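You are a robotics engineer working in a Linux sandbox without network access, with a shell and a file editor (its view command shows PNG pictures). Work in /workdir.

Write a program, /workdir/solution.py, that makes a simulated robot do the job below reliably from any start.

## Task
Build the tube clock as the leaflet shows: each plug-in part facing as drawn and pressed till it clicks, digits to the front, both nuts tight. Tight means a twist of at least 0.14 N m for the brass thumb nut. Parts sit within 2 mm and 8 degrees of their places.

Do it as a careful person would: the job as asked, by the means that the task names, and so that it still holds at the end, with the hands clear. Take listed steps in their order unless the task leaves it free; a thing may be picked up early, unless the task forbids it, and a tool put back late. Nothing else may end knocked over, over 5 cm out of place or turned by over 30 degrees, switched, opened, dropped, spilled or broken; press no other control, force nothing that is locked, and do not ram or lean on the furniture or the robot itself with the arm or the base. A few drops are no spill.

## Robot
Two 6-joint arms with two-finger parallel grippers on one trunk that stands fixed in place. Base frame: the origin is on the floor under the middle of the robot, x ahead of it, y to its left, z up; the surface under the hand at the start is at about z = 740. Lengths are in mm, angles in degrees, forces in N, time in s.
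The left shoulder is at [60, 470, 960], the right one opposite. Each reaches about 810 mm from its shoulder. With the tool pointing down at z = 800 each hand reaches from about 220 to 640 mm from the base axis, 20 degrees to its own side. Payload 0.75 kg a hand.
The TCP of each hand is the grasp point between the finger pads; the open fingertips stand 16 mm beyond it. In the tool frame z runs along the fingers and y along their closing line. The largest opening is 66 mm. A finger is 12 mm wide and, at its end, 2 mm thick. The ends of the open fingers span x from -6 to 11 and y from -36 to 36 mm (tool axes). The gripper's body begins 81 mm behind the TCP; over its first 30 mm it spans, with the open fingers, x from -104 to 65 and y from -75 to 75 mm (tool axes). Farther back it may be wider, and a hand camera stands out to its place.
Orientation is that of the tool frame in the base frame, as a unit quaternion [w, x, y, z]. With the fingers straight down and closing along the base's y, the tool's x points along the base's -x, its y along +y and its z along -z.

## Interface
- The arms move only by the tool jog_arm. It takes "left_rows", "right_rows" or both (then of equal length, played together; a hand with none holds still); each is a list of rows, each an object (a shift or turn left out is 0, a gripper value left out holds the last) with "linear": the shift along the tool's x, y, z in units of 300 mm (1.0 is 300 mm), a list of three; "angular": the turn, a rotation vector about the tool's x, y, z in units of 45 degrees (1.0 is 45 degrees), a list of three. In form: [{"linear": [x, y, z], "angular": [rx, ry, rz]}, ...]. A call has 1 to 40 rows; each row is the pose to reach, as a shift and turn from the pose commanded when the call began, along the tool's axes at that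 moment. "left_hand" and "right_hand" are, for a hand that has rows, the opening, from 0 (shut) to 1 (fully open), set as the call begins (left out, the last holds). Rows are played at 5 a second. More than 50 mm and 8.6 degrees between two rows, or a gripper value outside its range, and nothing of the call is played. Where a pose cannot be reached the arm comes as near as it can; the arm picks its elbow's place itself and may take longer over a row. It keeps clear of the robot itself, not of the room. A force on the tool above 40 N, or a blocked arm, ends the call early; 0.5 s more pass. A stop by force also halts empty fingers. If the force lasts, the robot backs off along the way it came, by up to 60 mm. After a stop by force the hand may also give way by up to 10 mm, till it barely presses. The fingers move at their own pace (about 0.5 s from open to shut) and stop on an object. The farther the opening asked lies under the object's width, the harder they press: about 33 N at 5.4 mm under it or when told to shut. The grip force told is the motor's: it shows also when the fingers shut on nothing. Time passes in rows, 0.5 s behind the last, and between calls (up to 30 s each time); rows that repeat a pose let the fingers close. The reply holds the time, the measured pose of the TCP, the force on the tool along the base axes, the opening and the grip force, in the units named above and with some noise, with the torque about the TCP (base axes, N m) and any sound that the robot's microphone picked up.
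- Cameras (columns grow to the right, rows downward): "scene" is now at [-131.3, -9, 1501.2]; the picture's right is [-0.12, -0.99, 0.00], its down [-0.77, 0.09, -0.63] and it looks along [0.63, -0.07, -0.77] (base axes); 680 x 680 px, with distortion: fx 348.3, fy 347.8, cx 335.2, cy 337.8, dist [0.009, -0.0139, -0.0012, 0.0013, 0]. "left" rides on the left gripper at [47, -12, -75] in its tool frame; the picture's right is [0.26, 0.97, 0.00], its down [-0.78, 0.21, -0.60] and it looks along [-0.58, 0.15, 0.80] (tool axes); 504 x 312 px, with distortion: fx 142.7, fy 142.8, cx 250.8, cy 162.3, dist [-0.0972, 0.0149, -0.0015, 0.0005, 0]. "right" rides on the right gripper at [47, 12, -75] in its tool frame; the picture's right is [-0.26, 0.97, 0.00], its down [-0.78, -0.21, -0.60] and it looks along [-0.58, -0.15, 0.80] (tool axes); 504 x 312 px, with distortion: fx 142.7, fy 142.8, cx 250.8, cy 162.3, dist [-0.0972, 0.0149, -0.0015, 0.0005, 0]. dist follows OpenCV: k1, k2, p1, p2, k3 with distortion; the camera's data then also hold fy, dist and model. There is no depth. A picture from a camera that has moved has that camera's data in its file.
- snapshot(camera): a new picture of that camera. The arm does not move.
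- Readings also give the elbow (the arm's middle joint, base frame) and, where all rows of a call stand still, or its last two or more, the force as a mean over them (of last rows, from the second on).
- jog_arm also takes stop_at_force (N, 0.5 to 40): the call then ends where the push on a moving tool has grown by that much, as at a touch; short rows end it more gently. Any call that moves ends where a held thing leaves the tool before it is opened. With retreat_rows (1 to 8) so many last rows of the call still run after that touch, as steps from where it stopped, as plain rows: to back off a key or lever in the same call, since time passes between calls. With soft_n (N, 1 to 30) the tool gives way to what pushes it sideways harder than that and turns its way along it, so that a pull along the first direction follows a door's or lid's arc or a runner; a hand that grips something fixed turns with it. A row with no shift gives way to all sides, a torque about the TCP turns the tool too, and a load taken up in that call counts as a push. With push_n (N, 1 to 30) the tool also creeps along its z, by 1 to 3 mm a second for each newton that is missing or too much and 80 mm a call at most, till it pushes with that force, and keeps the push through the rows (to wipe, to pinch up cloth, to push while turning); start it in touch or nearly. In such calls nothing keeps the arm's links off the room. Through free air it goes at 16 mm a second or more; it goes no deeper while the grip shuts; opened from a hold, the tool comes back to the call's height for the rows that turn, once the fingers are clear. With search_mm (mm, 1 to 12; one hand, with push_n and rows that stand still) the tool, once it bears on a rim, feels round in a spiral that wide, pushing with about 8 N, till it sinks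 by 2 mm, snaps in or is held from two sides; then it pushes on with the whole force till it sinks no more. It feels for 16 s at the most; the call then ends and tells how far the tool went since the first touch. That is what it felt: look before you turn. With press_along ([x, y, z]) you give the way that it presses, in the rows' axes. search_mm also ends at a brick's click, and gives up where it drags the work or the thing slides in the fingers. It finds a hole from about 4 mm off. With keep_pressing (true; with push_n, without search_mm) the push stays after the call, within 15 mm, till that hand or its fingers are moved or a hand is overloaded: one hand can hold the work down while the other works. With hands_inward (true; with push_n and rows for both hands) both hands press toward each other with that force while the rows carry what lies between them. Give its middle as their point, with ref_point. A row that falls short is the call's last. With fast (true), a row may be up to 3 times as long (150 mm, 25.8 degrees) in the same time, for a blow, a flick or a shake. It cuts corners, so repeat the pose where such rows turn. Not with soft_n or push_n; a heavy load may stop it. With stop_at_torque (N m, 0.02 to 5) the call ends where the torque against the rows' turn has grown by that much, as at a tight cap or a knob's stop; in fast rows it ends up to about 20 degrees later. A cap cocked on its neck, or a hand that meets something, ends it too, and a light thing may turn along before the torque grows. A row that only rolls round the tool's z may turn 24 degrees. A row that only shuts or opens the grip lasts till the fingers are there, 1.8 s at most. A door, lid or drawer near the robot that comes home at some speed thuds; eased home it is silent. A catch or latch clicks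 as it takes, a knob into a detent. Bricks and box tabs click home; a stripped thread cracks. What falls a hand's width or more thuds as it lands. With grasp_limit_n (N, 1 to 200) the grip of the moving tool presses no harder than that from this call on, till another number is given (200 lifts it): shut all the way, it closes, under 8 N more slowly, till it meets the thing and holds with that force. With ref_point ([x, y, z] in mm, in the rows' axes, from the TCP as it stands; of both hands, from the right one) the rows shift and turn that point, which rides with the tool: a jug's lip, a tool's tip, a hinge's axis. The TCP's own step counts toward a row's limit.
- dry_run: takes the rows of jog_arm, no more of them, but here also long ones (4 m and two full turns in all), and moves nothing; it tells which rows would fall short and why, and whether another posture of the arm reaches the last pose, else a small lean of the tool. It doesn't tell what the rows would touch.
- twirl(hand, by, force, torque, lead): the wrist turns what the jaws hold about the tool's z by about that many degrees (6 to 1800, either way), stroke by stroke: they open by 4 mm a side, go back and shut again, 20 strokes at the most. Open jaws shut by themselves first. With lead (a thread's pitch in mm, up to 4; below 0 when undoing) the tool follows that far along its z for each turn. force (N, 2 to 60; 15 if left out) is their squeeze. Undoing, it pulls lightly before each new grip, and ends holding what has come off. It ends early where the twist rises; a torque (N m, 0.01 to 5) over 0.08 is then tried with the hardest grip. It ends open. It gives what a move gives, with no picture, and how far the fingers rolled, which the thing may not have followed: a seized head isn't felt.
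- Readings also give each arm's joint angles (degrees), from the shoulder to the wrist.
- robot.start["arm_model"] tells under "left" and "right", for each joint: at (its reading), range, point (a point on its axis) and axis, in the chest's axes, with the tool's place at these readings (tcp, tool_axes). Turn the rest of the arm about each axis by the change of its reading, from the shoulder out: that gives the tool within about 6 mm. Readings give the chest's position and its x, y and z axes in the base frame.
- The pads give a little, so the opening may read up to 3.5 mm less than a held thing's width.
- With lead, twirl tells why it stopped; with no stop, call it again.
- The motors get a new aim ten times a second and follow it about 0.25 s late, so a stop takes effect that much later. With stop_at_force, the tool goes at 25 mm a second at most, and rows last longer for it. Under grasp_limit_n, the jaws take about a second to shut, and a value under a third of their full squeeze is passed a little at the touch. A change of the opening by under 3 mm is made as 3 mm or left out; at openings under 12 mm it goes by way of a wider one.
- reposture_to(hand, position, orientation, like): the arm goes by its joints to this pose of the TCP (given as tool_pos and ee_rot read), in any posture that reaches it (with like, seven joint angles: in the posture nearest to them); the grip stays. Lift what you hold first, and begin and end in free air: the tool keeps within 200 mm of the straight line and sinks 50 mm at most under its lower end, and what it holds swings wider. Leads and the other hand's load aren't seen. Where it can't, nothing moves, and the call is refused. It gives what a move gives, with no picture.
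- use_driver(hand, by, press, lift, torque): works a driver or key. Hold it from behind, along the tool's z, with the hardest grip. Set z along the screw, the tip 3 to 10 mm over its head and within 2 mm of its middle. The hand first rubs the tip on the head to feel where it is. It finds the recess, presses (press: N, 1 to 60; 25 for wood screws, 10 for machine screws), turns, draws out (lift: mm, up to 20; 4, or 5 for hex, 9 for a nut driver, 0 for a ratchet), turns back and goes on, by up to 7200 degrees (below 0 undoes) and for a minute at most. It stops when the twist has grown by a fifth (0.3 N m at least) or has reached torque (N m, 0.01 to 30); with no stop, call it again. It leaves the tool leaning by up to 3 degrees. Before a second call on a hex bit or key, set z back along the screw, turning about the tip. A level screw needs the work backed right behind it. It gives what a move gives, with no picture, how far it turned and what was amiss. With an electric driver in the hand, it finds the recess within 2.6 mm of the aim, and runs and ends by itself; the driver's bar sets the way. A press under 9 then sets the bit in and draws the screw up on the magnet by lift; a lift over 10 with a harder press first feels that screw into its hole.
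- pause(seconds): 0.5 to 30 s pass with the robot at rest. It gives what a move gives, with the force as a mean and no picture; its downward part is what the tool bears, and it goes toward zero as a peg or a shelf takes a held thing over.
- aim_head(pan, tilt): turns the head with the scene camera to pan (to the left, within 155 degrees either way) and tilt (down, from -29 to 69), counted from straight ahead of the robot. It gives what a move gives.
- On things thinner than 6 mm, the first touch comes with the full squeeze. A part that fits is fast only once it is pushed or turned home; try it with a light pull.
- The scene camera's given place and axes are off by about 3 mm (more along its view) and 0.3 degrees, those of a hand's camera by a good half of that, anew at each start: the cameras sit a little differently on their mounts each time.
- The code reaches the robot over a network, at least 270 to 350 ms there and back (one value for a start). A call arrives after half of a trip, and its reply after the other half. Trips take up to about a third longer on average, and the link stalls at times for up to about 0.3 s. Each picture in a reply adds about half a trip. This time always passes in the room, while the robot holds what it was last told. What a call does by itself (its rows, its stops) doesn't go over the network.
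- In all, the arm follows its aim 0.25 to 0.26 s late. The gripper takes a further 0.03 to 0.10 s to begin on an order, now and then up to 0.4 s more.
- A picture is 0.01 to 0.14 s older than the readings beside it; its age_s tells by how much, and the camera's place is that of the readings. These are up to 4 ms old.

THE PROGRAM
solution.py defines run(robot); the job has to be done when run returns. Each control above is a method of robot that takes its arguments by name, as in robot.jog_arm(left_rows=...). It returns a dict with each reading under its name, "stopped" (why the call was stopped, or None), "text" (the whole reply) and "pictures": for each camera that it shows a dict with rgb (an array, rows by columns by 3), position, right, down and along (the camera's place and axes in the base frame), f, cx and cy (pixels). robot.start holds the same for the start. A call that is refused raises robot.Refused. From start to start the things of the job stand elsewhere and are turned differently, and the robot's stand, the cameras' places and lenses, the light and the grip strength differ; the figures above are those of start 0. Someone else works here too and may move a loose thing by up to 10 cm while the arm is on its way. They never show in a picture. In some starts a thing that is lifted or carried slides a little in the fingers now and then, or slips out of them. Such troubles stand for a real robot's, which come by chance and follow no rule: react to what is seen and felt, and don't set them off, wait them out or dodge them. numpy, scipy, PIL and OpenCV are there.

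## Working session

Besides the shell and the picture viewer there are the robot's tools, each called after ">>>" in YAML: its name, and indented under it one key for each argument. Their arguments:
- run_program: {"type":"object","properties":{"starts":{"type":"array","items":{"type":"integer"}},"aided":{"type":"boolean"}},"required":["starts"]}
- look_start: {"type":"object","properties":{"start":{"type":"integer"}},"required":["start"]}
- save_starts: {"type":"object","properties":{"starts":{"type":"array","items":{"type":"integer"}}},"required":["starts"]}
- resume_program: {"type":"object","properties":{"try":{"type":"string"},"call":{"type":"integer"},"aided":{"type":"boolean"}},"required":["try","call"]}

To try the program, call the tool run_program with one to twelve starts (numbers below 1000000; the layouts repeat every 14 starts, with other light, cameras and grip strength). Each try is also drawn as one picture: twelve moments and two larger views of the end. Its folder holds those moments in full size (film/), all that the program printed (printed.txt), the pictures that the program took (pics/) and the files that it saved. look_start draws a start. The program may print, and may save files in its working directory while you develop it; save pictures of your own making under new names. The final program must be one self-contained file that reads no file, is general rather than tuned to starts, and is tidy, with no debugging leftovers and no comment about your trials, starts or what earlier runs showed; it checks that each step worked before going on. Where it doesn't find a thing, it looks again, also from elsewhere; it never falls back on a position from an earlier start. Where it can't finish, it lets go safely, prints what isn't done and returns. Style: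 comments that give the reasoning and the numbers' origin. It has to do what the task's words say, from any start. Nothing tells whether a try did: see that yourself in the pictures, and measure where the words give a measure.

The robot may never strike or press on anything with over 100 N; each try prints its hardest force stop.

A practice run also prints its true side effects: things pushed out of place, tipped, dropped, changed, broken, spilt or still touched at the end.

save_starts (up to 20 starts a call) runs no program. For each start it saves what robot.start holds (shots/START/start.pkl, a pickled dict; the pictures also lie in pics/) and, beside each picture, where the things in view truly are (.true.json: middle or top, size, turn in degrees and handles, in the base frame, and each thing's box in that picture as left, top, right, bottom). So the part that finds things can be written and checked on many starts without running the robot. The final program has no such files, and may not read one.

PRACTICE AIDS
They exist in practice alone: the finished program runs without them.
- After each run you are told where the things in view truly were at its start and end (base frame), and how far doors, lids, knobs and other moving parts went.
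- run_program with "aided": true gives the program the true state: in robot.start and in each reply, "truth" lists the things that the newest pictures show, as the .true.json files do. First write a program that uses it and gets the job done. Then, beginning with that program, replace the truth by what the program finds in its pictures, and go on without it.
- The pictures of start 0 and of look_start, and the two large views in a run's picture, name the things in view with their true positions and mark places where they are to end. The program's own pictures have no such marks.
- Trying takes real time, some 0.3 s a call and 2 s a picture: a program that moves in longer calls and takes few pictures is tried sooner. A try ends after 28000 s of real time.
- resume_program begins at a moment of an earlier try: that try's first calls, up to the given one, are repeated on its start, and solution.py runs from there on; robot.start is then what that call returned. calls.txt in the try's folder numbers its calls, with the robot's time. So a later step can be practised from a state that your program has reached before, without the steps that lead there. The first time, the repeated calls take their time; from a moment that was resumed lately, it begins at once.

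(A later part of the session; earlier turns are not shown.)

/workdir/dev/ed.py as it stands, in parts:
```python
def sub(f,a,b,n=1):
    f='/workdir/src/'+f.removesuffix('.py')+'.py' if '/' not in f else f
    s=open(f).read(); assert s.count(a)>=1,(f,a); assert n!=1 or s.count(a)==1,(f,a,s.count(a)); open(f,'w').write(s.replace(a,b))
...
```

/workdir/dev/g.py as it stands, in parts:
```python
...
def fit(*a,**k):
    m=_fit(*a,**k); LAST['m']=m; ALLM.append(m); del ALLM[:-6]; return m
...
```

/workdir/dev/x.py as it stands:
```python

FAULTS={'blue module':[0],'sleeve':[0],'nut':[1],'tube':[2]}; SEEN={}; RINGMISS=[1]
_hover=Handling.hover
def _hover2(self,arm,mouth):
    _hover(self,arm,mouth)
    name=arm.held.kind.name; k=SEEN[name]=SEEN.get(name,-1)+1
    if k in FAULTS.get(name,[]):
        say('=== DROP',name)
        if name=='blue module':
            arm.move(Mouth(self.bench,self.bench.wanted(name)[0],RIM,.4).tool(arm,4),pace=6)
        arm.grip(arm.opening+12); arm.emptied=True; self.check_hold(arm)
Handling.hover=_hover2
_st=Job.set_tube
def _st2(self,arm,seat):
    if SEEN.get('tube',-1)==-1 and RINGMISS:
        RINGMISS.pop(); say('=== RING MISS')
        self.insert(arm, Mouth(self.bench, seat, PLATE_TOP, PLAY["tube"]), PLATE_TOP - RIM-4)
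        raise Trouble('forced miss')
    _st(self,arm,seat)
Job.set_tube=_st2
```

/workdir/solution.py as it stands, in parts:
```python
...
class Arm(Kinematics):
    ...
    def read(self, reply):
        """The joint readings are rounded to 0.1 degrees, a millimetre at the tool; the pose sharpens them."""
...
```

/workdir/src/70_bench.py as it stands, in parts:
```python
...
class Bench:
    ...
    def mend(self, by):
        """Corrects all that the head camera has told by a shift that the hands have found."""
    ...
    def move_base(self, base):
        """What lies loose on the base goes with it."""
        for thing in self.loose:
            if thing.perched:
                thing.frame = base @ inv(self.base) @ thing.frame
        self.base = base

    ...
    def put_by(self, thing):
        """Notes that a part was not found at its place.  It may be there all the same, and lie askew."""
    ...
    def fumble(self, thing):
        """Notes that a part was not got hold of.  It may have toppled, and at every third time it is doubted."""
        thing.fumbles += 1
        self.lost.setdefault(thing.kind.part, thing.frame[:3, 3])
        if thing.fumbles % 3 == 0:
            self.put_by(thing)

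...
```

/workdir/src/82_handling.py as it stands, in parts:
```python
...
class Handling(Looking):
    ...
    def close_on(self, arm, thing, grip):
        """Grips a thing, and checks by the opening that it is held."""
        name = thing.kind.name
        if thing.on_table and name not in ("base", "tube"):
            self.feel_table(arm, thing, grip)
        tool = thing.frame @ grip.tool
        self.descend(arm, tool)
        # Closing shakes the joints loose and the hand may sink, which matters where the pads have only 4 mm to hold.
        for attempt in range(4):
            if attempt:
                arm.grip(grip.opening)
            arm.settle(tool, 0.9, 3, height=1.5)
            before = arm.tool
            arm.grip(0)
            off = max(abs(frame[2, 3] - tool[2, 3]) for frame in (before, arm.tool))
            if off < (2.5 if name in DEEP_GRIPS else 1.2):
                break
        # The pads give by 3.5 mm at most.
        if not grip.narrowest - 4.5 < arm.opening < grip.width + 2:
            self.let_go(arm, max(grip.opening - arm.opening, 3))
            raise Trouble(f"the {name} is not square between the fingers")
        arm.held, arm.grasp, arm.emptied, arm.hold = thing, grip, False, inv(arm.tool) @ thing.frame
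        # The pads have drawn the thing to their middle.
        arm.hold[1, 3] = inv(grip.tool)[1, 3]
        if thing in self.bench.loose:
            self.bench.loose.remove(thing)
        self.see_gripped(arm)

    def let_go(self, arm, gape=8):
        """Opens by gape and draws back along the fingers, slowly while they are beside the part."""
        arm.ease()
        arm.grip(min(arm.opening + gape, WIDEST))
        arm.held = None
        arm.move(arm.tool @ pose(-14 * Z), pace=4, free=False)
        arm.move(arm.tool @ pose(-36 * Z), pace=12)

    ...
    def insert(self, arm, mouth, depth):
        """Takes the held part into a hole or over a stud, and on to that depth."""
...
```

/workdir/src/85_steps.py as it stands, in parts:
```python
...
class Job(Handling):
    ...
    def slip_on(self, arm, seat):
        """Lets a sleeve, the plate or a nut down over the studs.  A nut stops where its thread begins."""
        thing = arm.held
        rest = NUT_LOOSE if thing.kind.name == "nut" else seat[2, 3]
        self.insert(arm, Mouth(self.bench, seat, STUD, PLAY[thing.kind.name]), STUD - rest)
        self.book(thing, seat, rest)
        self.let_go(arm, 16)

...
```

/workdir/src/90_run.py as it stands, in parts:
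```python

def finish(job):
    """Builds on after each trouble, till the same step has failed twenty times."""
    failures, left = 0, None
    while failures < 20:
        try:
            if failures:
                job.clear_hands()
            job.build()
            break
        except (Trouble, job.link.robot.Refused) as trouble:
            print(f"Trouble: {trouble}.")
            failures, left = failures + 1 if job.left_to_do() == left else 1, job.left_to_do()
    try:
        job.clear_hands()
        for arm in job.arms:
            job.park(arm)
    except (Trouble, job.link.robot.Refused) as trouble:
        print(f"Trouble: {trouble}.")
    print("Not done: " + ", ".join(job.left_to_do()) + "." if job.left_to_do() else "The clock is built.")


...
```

```bash
cd /workdir && export OMP_NUM_THREADS=1; grep -h "lower 31.0" runs/0[45]*/out.txt | awk '{print int($4)}' | sort -n | uniq -c | tr '\n' ';'; echo; grep -h "lower 4.7" runs/0[45]*/out.txt | awk '{print int($4)}' | sort -n | uniq -c | tr '\n' ';'; echo;  grep -h "lower 12.5" runs/0[45]*/out.txt | awk '{print int($4)}' | sort -n | uniq -c | tr '\n' ';'; echo; cat dev/show.py dev/common.py; cd dev; python show.py 063_start45 2 1.5 53 55 60 61
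```

```text
      1 7;      1 8;      1 10;      3 28;      5 29;     20 30;     25 31;      1 32;
      1 1;      1 2;     16 3;     41 4;     41 5;     10 6;
      1 8;      3 9;      1 10;      4 11;     13 12;      6 13;
from common import *
# usage: show.py run cols scale idx...   (crop round the fingertips; scale<=1.5 shows whole pictures)
S=load(sys.argv[1]); cols=int(sys.argv[2]); k=float(sys.argv[3]); idx=[int(i) for i in sys.argv[4:]] or [i for i in range(len(S)) if S[i]['side']!='scene']
ims=[]
for i in idx:
    d=S[i]
    if d['side']=='scene' or k<=1.5: ims.append(up(d['rgb'],k)); continue
    c=LENS[d['side']].pixels(carry(inv(d['mount']),np.array([4.,0,18])))
    w,h=170,130; x0,y0=int(c[0]-w/2),int(c[1]-h*.55)
    ims.append(up(d['rgb'][y0:y0+h,x0:x0+w],k))
sheet(ims,cols,'/workdir/v/a.png',[f"{i} {S[i]['tag']}" for i in idx])
import sys; sys.path.insert(0,'/workdir/dev')
from view import *
import glob,json,os
from scipy.spatial.transform import Rotation
for _f in sorted(glob.glob('/workdir/src/[0-9]*.py')): exec(compile(open(_f).read(),_f,'exec'))
np.set_printoptions(suppress=True,precision=2,linewidth=200)
def q2R(q): return Rotation.from_quat([q[1],q[2],q[3],q[0]]).as_matrix()
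def campose(p):
    u,_,v=np.linalg.svd(np.stack([p['right'],p['down'],p['along']],1)); return pose(p['position'],u@v)
def start(i): return pickle.load(open(f'/workdir/shots/{i}/start.pkl','rb'))
_S3=start(3); LENS={s:Lens(_S3['pictures'][s]) for s in ('left','right')}
def shot_of(d,lens=None):
    lens=lens or LENS[d['side']]
    return Shot(d['rgb'],lens,d['camera'],finger_mask(lens,d['mount'],d['opening']))
def crop(sh,p,r,size=240):
    c=sh.pixels(np.array(p,float)); k=size/(2*r*143/norm(np.array(p)-sh.camera[:3,3]))
    return cv2.warpAffine(sh.image,np.array([[k,0,size/2-k*c[0]],[0,k,size/2-k*c[1]]]),(size,size),flags=cv2.INTER_CUBIC)

def lenses(run):
    d=glob.glob(f'/workdir/runs/{run}*')[0]; L=pickle.load(open(d+'/lenses.pkl','rb')); out={}
    for k,v in L.items():
        if 'rgb' in v: out[k]=Lens(v)
        else: out[k]=Lens.__new__(Lens); out[k].__dict__.update(v)
    return out
def shots(run):
    S=load(run); L=lenses(run)
    for d in S:
        if d['side']!='scene':
            L[d['side']].blur=d['blur']; d['lens']=L[d['side']]
    return S
def shot_of(d,lens=None):
    lens=lens or d.get('lens') or LENS[d['side']]
    return Shot(d['rgb'],lens,d['camera'],finger_mask(lens,d['mount'],d['opening']))

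def state(run,call):
    d=glob.glob(f'/workdir/runs/{run}*')[0]; L=lenses(run); G=globals()
    class U(pickle.Unpickler):
        def find_class(self,m,n): return G[n] if m=='sol' else super().find_class(m,n)
        def persistent_load(self,i):
            if i[0]=='kind': return LIES[i[1]][i[2]] if len(i)>2 and i[2] else KINDS[i[1]]
            if i[0]=='robot': return None
            L[i[1]].blur=i[2]; return L[i[1]]
    return U(open(f'{d}/state{call}.pkl','rb')).load()
def states(run): return sorted(int(f.split('state')[-1][:-4]) for f in glob.glob(f'/workdir/runs/{run}*/state*.pkl'))
NAMES={'base':'clock base','plate':'gold cover plate','rack':'tube rack','chip':'controller chip','red module':'red power module','blue module':'blue timer module','buzzer':'round buzzer','sleeve':'black sleeve','nut':'brass thumb nut','tube':'digit tube'}
def true(d,name): return [t for t in d['truth'] or [] if t['name']==NAMES[name]]
def trio(m,k=3): return [up(m.image,k),up(m.drawn,k),up(128+3*m.error,k)]
```

View /workdir/v/a.png

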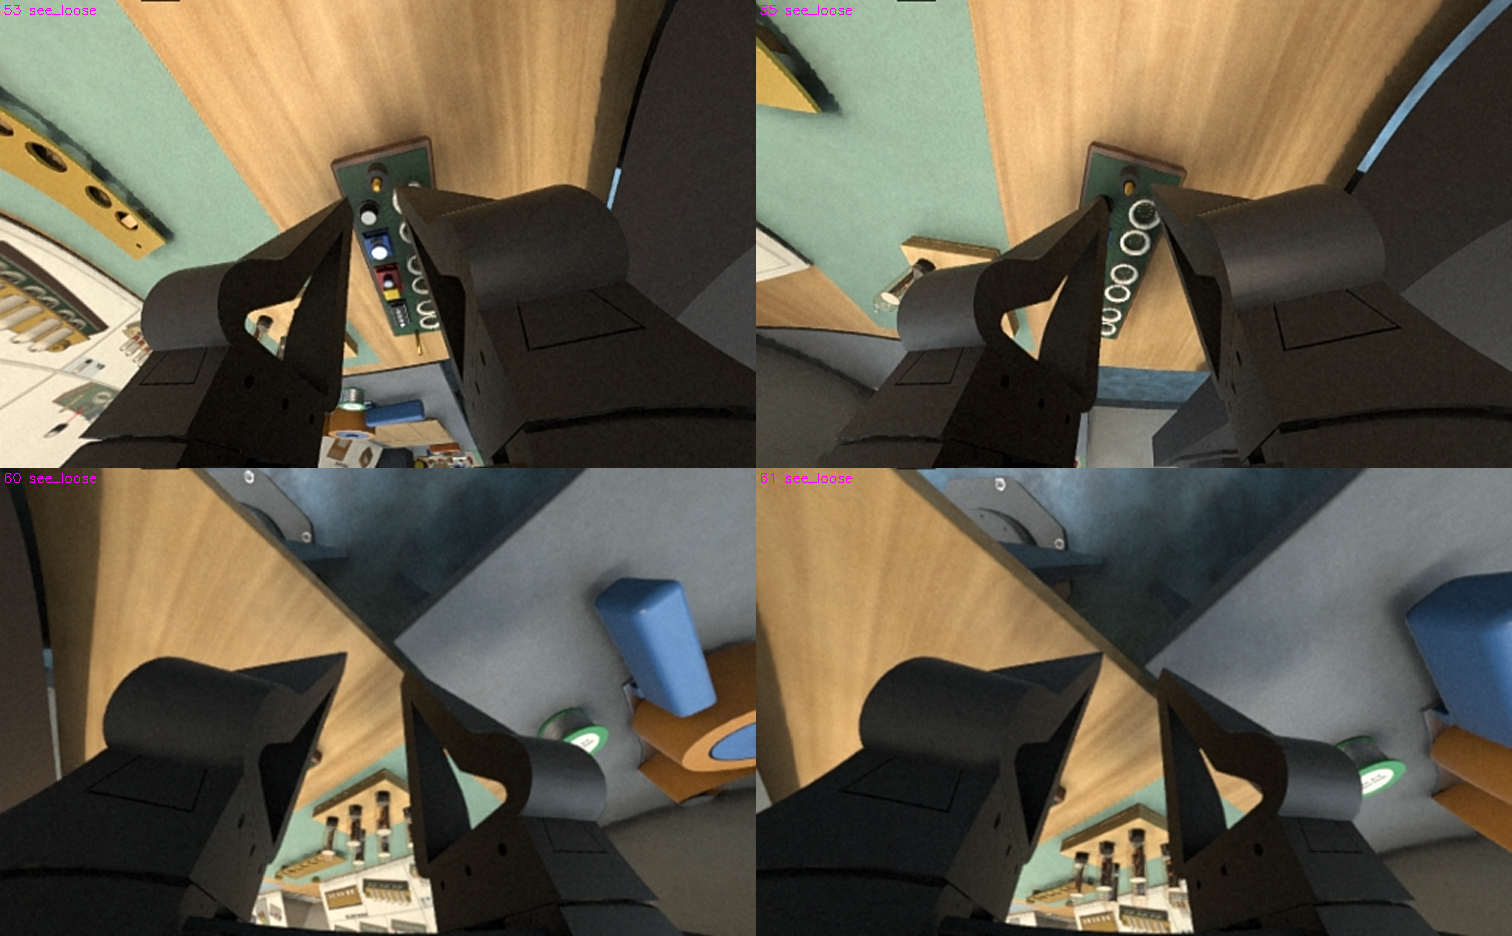

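```bash
cd /workdir; grep -n -B7 -A3 -E "lower 31.0 depth (7|8|10)\." runs/0[45]*/out.txt | cut -c1-170
```

```text
runs/043_start24/out.txt-134-   gripped #64 0.94 moved [-0.7 0.1 0.3 -0.0] tip 7.4 err [3.0 3.7 2.8]
runs/043_start24/out.txt-135-  took sleeve open 12.3 grip 22.2 call 381
runs/043_start24/out.txt-136-   held #65 0.97 err [1.4 2.3 -0.5] tilt 1
runs/043_start24/out.txt-137-   held #66 0.95 err [2.0 2.4 -0.9]
runs/043_start24/out.txt-138-  land [0.0 0.0] 3 calls depth 3.34 at [-1.4 -1.1]
runs/043_start24/out.txt-139-  lower 6.5 depth 7.84 F [-1.3 -0.6 0.1]
runs/043_start24/out.txt-140-   held #67 0.94 err [2.0 2.8 -0.8]
runs/043_start24/out.txt:141:  lower 31.0 depth 10.5 F [-2.0 -2.8 3.6]
runs/043_start24/out.txt-142->> sleeve: in place call 396 cpu 97
runs/043_start24/out.txt-143-== plate call 396
runs/043_start24/out.txt-144-  plan plate [637.8 132.2] -92.1 left lean 30 roll 0 w 5 to [295.7 -26.4] leeway 6.96 22.37
--
runs/055_start28/out.txt-109-  land [0.0 0.0] 5 calls depth 1.84 at [-0.2 -0.4]
runs/055_start28/out.txt-110-  lower 6.5 depth 2.44 F [0.2 0.8 4.5]
runs/055_start28/out.txt-111-   held #59 1.0 err [2.8 -0.4 -0.8] tilt 6
runs/055_start28/out.txt-112-   held #60 1.0 err [2.1 -0.5 -0.9] tilt 6
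runs/055_start28/out.txt-113-  land [0.8 0.0] 5 calls depth 1.52 at [0.2 0.1]
runs/055_start28/out.txt-114-  lower 6.5 depth 4.95 F [-1.7 -3.8 -0.3]
runs/055_start28/out.txt-115-   held #61 1.0 err [3.1 -0.9 -0.9] tilt 6
runs/055_start28/out.txt:116:  lower 31.0 depth 7.94 F [-1.2 -3.4 -0.5]
runs/055_start28/out.txt-117->> sleeve: in place call 360 cpu 75
runs/055_start28/out.txt-118-== plate call 360
runs/055_start28/out.txt-119-  plan plate [604.8 -14.2] -89.38 right lean 20 roll -11 w 5 to [300.0 -24.5] leeway 3.12 19.66
--
runs/057_start43/out.txt-161-   held #81 1.0 err [-0.9 1.5 -0.5]
runs/057_start43/out.txt-162-  land [0.0 0.0] 5 calls depth 1.51 at [0.2 -0.5]
runs/057_start43/out.txt-163-  lower 6.5 depth 2.08 F [-2.9 -6.2 3.3]
runs/057_start43/out.txt-164-   held #82 1.0 err [-0.6 2.0 -1.3]
runs/057_start43/out.txt-165-  land [0.0 0.0] 5 calls depth 4.23 at [-0.8 -1.2]
runs/057_start43/out.txt-166-  lower 6.5 depth 7.64 F [0.0 1.3 -0.6]
runs/057_start43/out.txt-167-   held #83 1.0 err [-0.4 2.0 -1.3]
runs/057_start43/out.txt:168:  lower 31.0 depth 8.67 F [-2.7 -7.4 0.1]
runs/057_start43/out.txt-169->> sleeve: in place call 475 cpu 105
runs/057_start43/out.txt-170-== plate call 475
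runs/057_start43/out.txt-171-  plan plate [624.7 44.2] -93.43 left lean 19 roll 14 w 14 to [299.2 -16.4] leeway 0.19 22.76
```

```bash
cd /workdir && export OMP_NUM_THREADS=1 && python - <<'E'
import sys; sys.path.insert(0,'dev')
from ed import sub
sub('src/70_bench.py','''        if thing.fumbles % 3 == 0:
            self.put_by(thing)''','''        if thing.doubted or thing.fumbles % 3 == 0:
            self.put_by(thing)''')
sub('src/82_handling.py','''grip.width + 2:
            self.let_go(''','''grip.width + 2:
            # Fingers that shut on air or on a bare stud tell that it is not there at all.
            thing.doubted = arm.opening < 5
            self.let_go(''')
sub('src/80_looking.py','''        if thing.perched:
            match = fit(shot, kind.visible''','''        if thing.perched and kind.name == "sleeve":
            # It hardly shows against the dark board.  Its stud tells where it is, and the grip whether it is there.
            good = True
        elif thing.perched:
            match = fit(shot, kind.visible''')
sub('src/85_steps.py','''        """Lets a sleeve, the plate or a nut down over the studs.  A nut stops where its thread begins."""''','''        """Lets a sleeve, the plate or a nut down over the studs.

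        A nut stops where its thread begins.  A part that rubs on the way drops the rest when the fingers open.
        """''')
sub('src/90_run.py','''def finish(job):''','''# What another try may mend.  The last two come from a picture so poor that it breaks a fit's arithmetic.
SETBACKS = (Trouble, ValueError, cv2.error)


def finish(job):''')
sub('src/90_run.py','(Trouble, job.link.robot.Refused)','(*SETBACKS, job.link.robot.Refused)',0)
sub('dev/x.py','blue module','red module',0)
E
cat src/90_run.py; dev/build.sh dev/g.py dev/x.py; python -c "import ast;ast.parse(open('solution.py').read())"
```

```text
# What another try may mend.  The last two come from a picture so poor that it breaks a fit's arithmetic.
SETBACKS = (Trouble, ValueError, cv2.error)


def finish(job):
    """Builds on after each trouble, till the same step has failed twenty times."""
    failures, left = 0, None
    while failures < 20:
        try:
            if failures:
                job.clear_hands()
            job.build()
            break
        except (*SETBACKS, job.link.robot.Refused) as trouble:
            print(f"Trouble: {trouble}.")
            failures, left = failures + 1 if job.left_to_do() == left else 1, job.left_to_do()
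    try:
        job.clear_hands()
        for arm in job.arms:
            job.park(arm)
    except (*SETBACKS, job.link.robot.Refused) as trouble:
        print(f"Trouble: {trouble}.")
    print("Not done: " + ", ".join(job.left_to_do()) + "." if job.left_to_do() else "The clock is built.")


def run(robot):
    finish(Job(robot))
```

>>> run_program:
  starts: [47]
  aided: true

```text
start 47: the program ran to its end; ended at 2823 s after 1168 calls; force stops 1, the hardest at 40 N; side effects: tc base on the floor; tc chip on the floor; tc power on the floor; tc timer on the floor; tc buzzer on the floor; tc cover on the floor; picture: runs/064_start47/film.png
truly, at the start (base frame, mm): clock base middle [381.0, -23.0, 764.0], turned -128.0 degrees; gold cover plate middle [590.0, -56.0, 753.0], turned -125.0 degrees; black sleeve middle [598.0, -293.0, 749.0], turned 41.0 degrees; black sleeve middle [364.0, -167.0, 749.0], turned 25.0 degrees; controller chip middle [604.0, -338.0, 744.0], turned -71.0 degrees; red power module middle [290.0, -180.0, 748.0], turned -41.0 degrees; blue timer module middle [423.0, -166.0, 746.0], turned 158.0 degrees; round buzzer middle [415.0, -336.0, 746.0], turned 66.0 degrees; brass thumb nut middle [512.0, -305.0, 746.0], turned -75.0 degrees; brass thumb nut middle [554.0, -211.0, 746.0], turned -55.0 degrees; digit tube middle [548.0, 200.0, 778.0], turned -71.0 degrees; digit tube middle [557.0, 155.0, 778.0], turned -93.0 degrees; digit tube middle [566.0, 110.0, 778.0], turned -54.0 degrees; digit tube middle [600.0, 210.0, 778.0], turned -84.0 degrees; digit tube middle [608.0, 165.0, 778.0], turned -67.0 degrees; digit tube middle [617.0, 119.0, 778.0], turned -107.0 degrees
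truly, at the end (base frame, mm): clock base middle [320.0, 394.0, 32.0], turned 89.0 degrees; gold cover plate middle [307.0, 394.0, 28.0], turned 89.0 degrees; digit tube middle [548.0, 200.0, 778.0], turned -71.0 degrees; digit tube middle [557.0, 155.0, 778.0], turned -93.0 degrees; digit tube middle [566.0, 110.0, 778.0], turned -54.0 degrees; digit tube middle [600.0, 210.0, 778.0], turned -84.0 degrees; digit tube middle [608.0, 165.0, 778.0], turned -67.0 degrees; digit tube middle [617.0, 119.0, 778.0], turned -107.0 degrees; key switch middle [483.0, -451.0, 748.0], turned -81.0 degrees; key switch middle [483.0, -503.0, 748.0], turned -97.0 degrees; key switch middle [483.0, -555.0, 748.0], turned -86.0 degrees; key switch middle [545.0, -451.0, 748.0], turned -100.0 degrees; green solder spool middle [542.0, 390.0, 754.0], turned -75.0 degrees; key switch middle [545.0, -555.0, 748.0], turned -93.0 degrees; key switch middle [564.0, -507.0, 748.0], turned -49.0 degrees; blue tape gun middle [561.0, 489.0, 769.0], turned 10.0 degrees
truly, parts that move: brown shipping carton right bottom flap turns from 90 (shut) to 0 (open) degrees: -0 at the start, -0 to -0 on the way, -0 at the end; brown shipping carton back bottom flap turns from 90 (shut) to 0 (open) degrees: 0 at the start, 0 to 0 on the way, 0 at the end; brown shipping carton back wall turns from 90 (shut) to 0 (open) degrees: 178 at the start, 178 to 178 on the way, 178 at the end
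chip: in place
Trouble: the red module is no longer in the hand.
red module: in place
blue module: in place
buzzer: in place
Trouble: the sleeve is no longer in the hand.
Trouble: the sleeve is not square between the fingers.
Trouble: the sleeve is not square between the fingers.
sleeve: in place
sleeve: in place
Trouble: the plate is no longer in the hand.
plate: in place
nut: in place
Trouble: the nut is no longer in the hand.
Trouble: the base is not where it was.
Trouble: the left hand has met something.
Trouble: the nut is no longer in the hand.
Trouble: no nut lies there.
Trouble: no nut lies there.
Trouble: no nut lies there.
Trouble: the nut is not where it was.
Trouble: no nut lies there.
Trouble: no nut lies there.
Trouble: no nut lies there.
Trouble: no nut lies there.
Trouble: no nut lies there.
Trouble: no nut lies there.
Trouble: no nut lies there.
Trouble: no nut lies there.
Trouble: the nut is not square between the fingers.
Trouble: no nut lies there.
Trouble: no nut lies there.
Trouble: no nut lies there.
Not done: 1 x nut, 6 x tube, tightening a nut.
```

```bash
cd /workdir; awk '/== sleeve/{f=1} f' runs/064_start47/out.txt | cut -c1-200 | head -130
```

```text
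== sleeve call 288
  plan sleeve [365.7 -163.5] 0.0 right lean -0 roll -0 w 14 to [307.1 -119.1] leeway 33.9 36.74
   loose #53 sleeve 0.98 moved [1.2 -1.6 0.0] err [2.9 1.9 0.0]
   loose #54 sleeve 0.97 moved [0.0 -0.2 0.0] err [3.0 1.7 0.0]
   table right 0.82 err [2.7 1.5 0.8]
   gripped #55 0.95 moved [0.2 0.0 0.0 -0.0] tip 8.42 err [2.8 1.7 -0.2]
  took sleeve open 12.5 grip 33.3 call 300
   held #56 same err [1.9 1.4 -0.2] tilt 1
   held #57 same err [2.6 1.3 0.4]
=== DROP sleeve
>> Trouble: the sleeve is no longer in the hand. call 306 cpu 97
== recover call 306 last shot #57 last scores 0.97 0.95 0.92 0.92
 line 2743, in mount  line 2721, in slip_on  line 2434, in insert  line 3073, in _hover2  line 1874, in check_hold
survey #58 base err [3.1 2.5 0.0] -0.2 slee [3.3 4.4 0.0]|nut [0.9 2.9 0.0]|nut [0.5 3.7 0.0]|slee [25.8 51.5 22.0] tilt 90|plat [1.8 3.0 0.0] 0.1 rack 
== sleeve call 310
  plan sleeve [306.8 -118.5] -90.2 right lean -0 roll -0 w 14 to [306.8 -118.5] leeway 36.83 36.7
   loose #59 sleeve 0.91 moved [0.0 0.0 0.0] err [25.8 51.5 22.0] tilt 90
   loose #60 sleeve 0.90 moved [0.0 0.0 0.0] err [25.8 51.5 22.0] tilt 90
>> Trouble: the sleeve is not square between the fingers. call 322 cpu 102
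== recover call 322 last shot #60 last scores 0.90
 line 2869, in build  line 2738, in mount  line 2618, in fetch  line 2297, in take  line 2365, in close_on
survey #61 base err [2.2 2.6 0.0] -0.2 slee [3.3 4.4 0.0]|nut [0.9 2.9 0.0]|nut [0.5 3.7 0.0]|slee [25.4 51.6 22.9] tilt 90|plat [1.8 3.0 0.0] 0.1 rack 
== sleeve call 326
  plan sleeve [306.4 -118.4] -90.14 right lean 15 roll 0 w 14 to [307.6 77.6] leeway 20.63 15.69
   loose #62 sleeve 0.90 moved [0.0 0.0 0.0] err [25.4 51.6 22.9] tilt 90
   loose #63 sleeve 0.87 moved [0.0 0.0 0.0] err [25.4 51.6 22.9] tilt 90
>> Trouble: the sleeve is not square between the fingers. call 339 cpu 105
== recover call 339 last shot #63 last scores 0.87
 line 2869, in build  line 2738, in mount  line 2618, in fetch  line 2297, in take  line 2365, in close_on
survey #64 base err [2.2 2.3 0.0] -0.0 slee [3.3 4.4 0.0]|nut [0.9 2.9 0.0]|nut [0.5 3.7 0.0]|plat [1.8 2.9 0.0] 0.1|slee [1.8 3.3 3.0] tilt 90 rack 
== sleeve call 343
  examined #67 fallen sleeve [283.5 -168.1] err [2.5 1.9] tilt 90 z [737.0, 756.0]
  lies #67 
  plan fallen sleeve [283.5 -168.1] -49.11 none
  plan fallen sleeve [283.5 -168.1] -49.11 right lean -0 roll -0 w 14.0 to [340.0 -200.0] leeway 31.82 33.21
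   loose #68 fallen sleeve 0.89 moved [0.1 -0.2 0.1] err [2.5 1.8] tilt 90 z [737.0, 756.0]
   loose #69 fallen sleeve 0.91 moved [-0.2 -0.0 -0.1] err [2.3 1.8] tilt 90 z [737.0, 756.0]
   table right 0.56 err [2.1 1.7] tilt 90 z [737.0, 756.0]
   gripped #70 0.73 moved [0.2 0.2 0.0 -0.3] tip 2.13 err [1.7 1.8] tilt 90 z [738.0, 756.0]
  took fallen sleeve open 12.2 grip 33.7 call 365
  examined #73 fallen sleeve [341.1 -198.5] err [3.1 1.5] tilt 90 z [737.0, 756.0]
  lies #73 
  plan fallen sleeve [341.1 -198.5] -1.65 right lean 45 roll -0 w 14.0 to [372.0 -200.0] leeway 17.45 13.05
   loose #74 fallen sleeve 0.92 moved [-0.4 -1.3 -0.2] err [2.7 0.1] tilt 90 z [737.0, 756.0]
   loose #75 fallen sleeve 0.89 moved [-0.9 -1.1 0.4] err [1.8 -1.0] tilt 90 z [737.0, 756.0]
   table right 0.49 err [1.7 -1.9] tilt 90 z [737.0, 756.0]
   gripped #76 0.83 moved [-0.7 1.2 0.6 0.0] tip 2.12 err [1.6 -2.0] tilt 92 z [738.0, 757.0]
  took fallen sleeve open 12.2 grip 33.1 call 393
  examined #79 sleeve [367.9 -197.4] err [2.9 1.6 0.0] tilt 180
  lies #79 
  plan sleeve [367.9 -197.4] 89.67 right lean -0 roll -0 w 14 to [307.2 -118.7] leeway 36.73 36.69
   loose #80 sleeve 0.98 moved [-0.1 -0.3 0.0] err [2.8 1.2 0.0] tilt 180
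   loose #81 sleeve 0.97 moved [0.3 0.1 0.0] err [3.2 1.3 0.0] tilt 180
   table right 0.99 err [2.8 1.2 1.0] tilt 180
   gripped #82 0.95 moved [0.1 0.1 0.0 0.0] tip 8.03 err [2.0 1.9 1.0] tilt 180
  took sleeve open 12.2 grip 33.4 call 424
   held #83 same err [2.6 1.7 -0.1] tilt 180
   held #84 same err [2.1 0.8 0.2] tilt 179
  land [0.0 0.0] 2 calls depth 0.94 at [0.5 -0.4]
  land [0.0 0.0] 5 calls depth 2.68 at [1.2 -0.2]
  lower 6.5 depth 7.37 F [0.8 1.1 0.0]
   held #85 same err [2.8 1.8 0.2] tilt 180
  lower 31.0 depth 30.76 F [0.2 -0.8 0.0]
>> sleeve: in place call 446 cpu 125
== sleeve call 446
  examined #88 sleeve [600.7 -290.5] err [2.7 2.5 0.0]
  lies #88 
  plan sleeve [600.7 -290.5] 0.0 right lean 10 roll 0 w 14 to [307.9 77.4] leeway 17.51 11.63
   loose #89 sleeve 0.96 moved [0.8 -1.0 0.0] err [3.5 1.4 0.0]
   loose #90 sleeve 0.95 moved [-0.1 0.4 0.0] err [3.4 1.8 0.0]
   table right 2.48 err [2.0 1.7 2.5]
   gripped #91 0.94 moved [-0.3 -0.2 0.0 -0.0] tip 7.8 err [3.1 1.2 2.5]
  took sleeve open 12.2 grip 33.1 call 467
   held #92 0.96 moved [-0.2 0.1 1.4 -0.0 -0.8 0.1] err [2.0 2.1 -0.7] tilt 1
   held #93 same err [2.3 2.3 -0.5] tilt 1
  land [0.0 0.0] 5 calls depth 1.61 at [0.2 -1.4]
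  lower 6.5 depth 1.86 F [-4.1 -8.1 3.7]
   held #94 same err [2.7 1.8 -0.4] tilt 1
  land [0.0 0.0] 8 calls depth 2.79 at [-1.1 -0.7]
  lower 6.5 depth 6.02 F [1.6 1.7 1.0]
   held #95 same err [2.0 1.9 -0.5] tilt 1
  lower 31.0 depth 29.36 F [-2.1 -5.3 0.4]
>> sleeve: in place call 498 cpu 133
== plate call 498
  plan plate [591.8 -53.1] -124.86 right lean -0 roll -14 w 14 to [302.8 -19.9] leeway 0.37 31.33
   loose #96 plate 0.91 0.91 0.89 moved [1.4 -0.8 -0.1] err [3.2 2.1 0.9] 0.0
   loose #97 plate 0.90 0.90 0.88 moved [0.1 -0.3 -0.1] err [3.3 1.8 0.9] -0.1
   gripped #98 0.9 moved [-0.3 -0.4 -0.0 0.0] tip -3.17 err [3.3 1.8 1.2] -0.1
  took plate open 12.7 grip 32.8 call 528
   call 529 stopped in row 7 (right hand): the held thing left the tool; the 
>> Trouble: the plate is no longer in the hand. call 529 cpu 137
== recover call 529 last shot #98 last scores 0.90 0.90 0.88 0.90
 line 3067, in _hover2  line 2383, in hover  line 1859, in go  line 1865, in fly  line 1874, in check_hold
survey #99 base err [2.6 1.9 0.0] -0.1 nut [0.9 2.9 0.0]|nut [0.5 3.7 0.0]|plat [-8.1 3.2 12.0] 0.2 rack 
== plate call 533
  plan plate [484.9 -31.8] -110.8 right lean -0 roll -7 w 5 to [303.2 -19.1] leeway 5.72 29.25
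   loose #100 plate 0.95 0.95 0.96 moved [11.0 -1.0 -0.1] err [2.8 2.2 0.2] 0.1
  plan plate [495.8 -32.8] -110.93 right lean -0 roll -0 w 14 to [303.2 -19.1] leeway 4.13 30.53
   loose #101 plate 0.96 0.94 0.96 moved [0.2 -0.1 -0.0] err [3.0 2.1 0.2] 0.1
   loose #102 plate 0.94 0.91 0.94 moved [0.2 0.1 -0.1] err [3.2 2.2 0.5] -0.0
   table right 0.48 err [2.9 2.2 1.0] -0.0
   gripped #103 0.93 moved [-0.1 0.0 0.0 -0.1] tip 0.45 err [3.0 2.2 0.4] 0.1
  took plate open 12.7 grip 33.2 call 555
   held #104 0.9 moved [-0.2 0.0 0.0 0.2 -0.2 0.1] err [2.5 1.9 -0.3] -0.2 tilt 1
   held #105 0.88 moved [-0.0 0.1 0.0 0.0 0.1 0.0] err [2.5 2.1 -0.8] -0.3
  land [0.0 0.0] 11 calls depth 4.66 at [1.4 -0.6 1.4 -1.2]
  lower 6.5 depth 7.16 F [-1.2 -1.7 -2.0]
   held #106 0.91 moved [-0.1 0.0 0.0 0.0 -0.0 0.1] err [3.0 2.5 -0.6] -0.4
   base #106 0.49 0.34 moved [-0.2 -1.1 0.7 -0.1] err [3.2 1.3 0.1] -0.4
  lower 12.5 depth 12.53 F [-0.2 0.0 -0.3]
  mounted #107 plate 0.96 [0.0 -0.1 0.2 -0.0 -0.1 -0.0] true err [2.8 1.1 -0.7] -0.4
>> plate: in place call 579 cpu 152
== nut call 579
  plan nut [512.5 -301.3] 0.0 right lean -0 roll -0 w 21.0 to [306.6 -118.9] leeway 26.12 38.65
   loose #108 nut 0.92 moved [2.5 -1.5 -0.0] err [3.0 2.2 0.0]
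   loose #109 nut 0.94 moved [0.2 -0.1 -0.0] err [3.2 2.1 0.0]
   table right 2.09 err [2.4 1.9 2.1]
   gripped #110 0.88 moved [-0.8 0.1 -0.0 0.0] tip 3.52 err [3.0 1.5 1.1]
  took nut open 19.0 grip 32.9 call 595
   held #111 same err [2.0 2.8 0.9] tilt 1
   held #112 same err [2.2 2.5 1.0]
  land [0.0 0.0] 3 calls depth 1.83 at [0.4 0.1]
  lower 4.7 depth 4.65 F [-0.7 -0.4 2.8]
   held #113 same err [2.4 2.0 1.1]
  lower 4.7 depth 4.61 F [-0.7 -0.4 2.8]
>> nut: in place call 609 cpu 178
   call 683 stopped in row 11 (right hand): the torque grew by the amount as 
  down 77 calls [(779.0, -51.0), (740.0, -55.0)]
== nut call 686
  plan nut [554.9 -208.1] 0.0 right lean 10 roll 0 w 21.0 to [313.8 70.3] leeway 18.81 14.17
```

View /workdir/runs/064_start47/film.png

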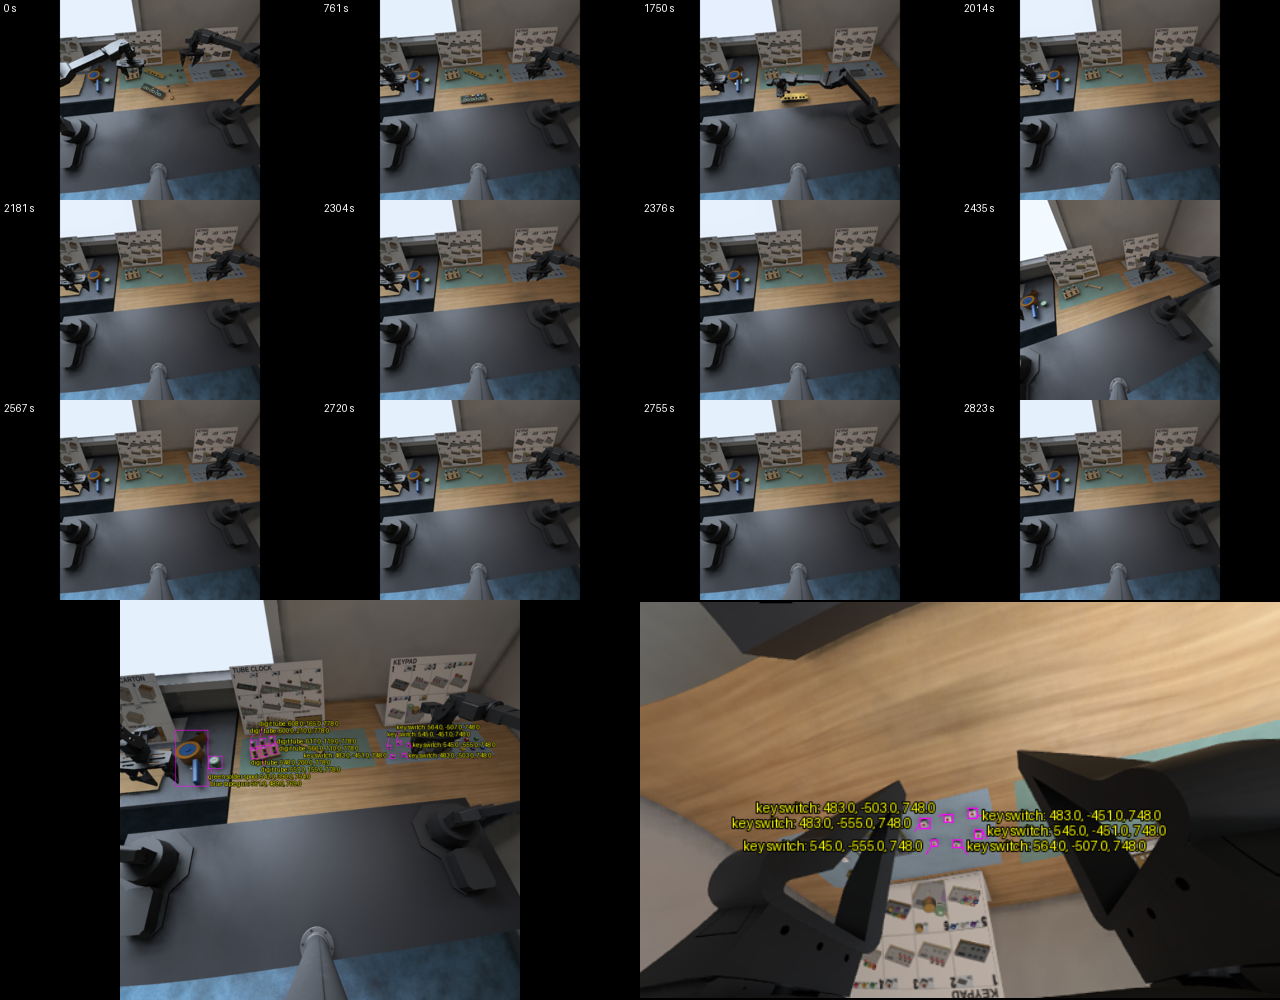

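```bash
cd /workdir && awk '/== nut call 686/{f=1} f' runs/064_start47/out.txt | cut -c1-220 | head -48
```

```text
== nut call 686
  plan nut [554.9 -208.1] 0.0 right lean 10 roll 0 w 21.0 to [313.8 70.3] leeway 18.81 14.17
   loose #122 nut 0.93 moved [2.6 -0.9 -0.0] err [3.6 2.0 0.0]
   loose #123 nut 0.91 moved [-0.1 0.1 -0.0] err [3.4 2.1 0.0]
   table right 2.1 err [2.2 1.7 2.1]
   gripped #124 0.95 moved [-0.4 0.1 0.1 -0.0] tip 2.08 err [2.8 1.3 2.1]
  took nut open 19.4 grip 33.2 call 706
   held #125 same err [2.0 2.8 -0.3] tilt 1
   held #126 same err [2.8 2.9 -0.3]
   base #126 0.51 0.97 moved [0.1 0.6 -0.2 -0.1] err [3.0 2.8 -0.6] 0.0
=== DROP nut
>> Trouble: the nut is no longer in the hand. call 712 cpu 217
== recover call 712 last shot #126 last scores 0.51 0.05 -0.06 0.51
 line 2743, in mount  line 2721, in slip_on  line 2434, in insert  line 3073, in _hover2  line 1874, in check_hold
survey #127 base err [3.1 2.0 0.0] 0.2 nut [2.9 2.7 0.3] rack 
== nut call 716
  plan nut [314.9 70.7] -92.81 left lean -0 roll -0 w 21.0 to [314.9 70.7] leeway 32.49 31.99
   loose #128 nut 0.69 0.68 0.71 0.83 moved [0.4 -0.1 0.0] err [3.6 2.4 0.2]
   base #129 0.51 0.43 moved [1.1 1.0 -2.5 0.1] err [4.1 4.0 -3.3] 0.2
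   loose #129 nut 0.57 0.25 0.51 0.86 moved [-0.1 -0.2 -0.0] err [3.4 2.3 0.0]
   gripped #130 0.81 moved [-0.1 0.2 -0.0 0.0] tip 2.25 err [3.4 2.2 0.0]
  took nut open 19.2 grip 33.0 call 728
   held #131 0.59 moved [0.4 0.0 0.4 -0.1 3.0 0.1] err [2.9 1.7 -0.8] tilt 9
>> Trouble: the base is not where it was. call 731 cpu 246
== recover call 731 last shot #131 last scores 0.39 0.27 0.34 0.29
 line 2434, in insert  line 3067, in _hover2  line 2385, in hover  line 2241, in see_both  line 2004, in see_base
   call 740 stopped in row 14 (left hand): the force on the tool passed its  
>> Trouble: the left hand has met something. call 740 cpu 254
== recover call 740 last shot #132 last scores 0.70 0.63 0.07 0.73
 line 2537, in clear_hands  line 2525, in put_back  line 2451, in set_down  line 1177, in move  line 1137, in follow
   HEARD thud, thud, thud, thud 745
   call 745 stopped in row 10 (left hand): the held thing left the tool; the 
>> Trouble: the nut is no longer in the hand. call 745 cpu 255
== recover call 745 last shot #133 last scores 0.07 0.73 0.68 0.73
 line 2525, in put_back  line 2446, in set_down  line 1859, in go  line 1865, in fly  line 1874, in check_hold
survey #134 base err [115.9 -49.0 732.5] -89.2 tilt 106  rack 
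== nut call 749
== hunt nut 749
hunt found #138 ['[158.4 -720.7 726.0] tilt 106']
  lies #141 
>> Trouble: no nut lies there. call 766 cpu 265
== recover call 766 last shot #141 last scores 0.69 -0.22 -0.21 0.01
 line 2612, in fetch  line 2602, in check_lie  line 2502, in stand_up  line 3002, in _ex2  line 2076, in examine
survey #142 base err [116.1 -49.0 732.5] -89.2 tilt 106  rack 
== nut call 770
== hunt nut 770
hunt found #146 ['[26.4 -594.2 726.0] tilt 106']
  lies #149 
```

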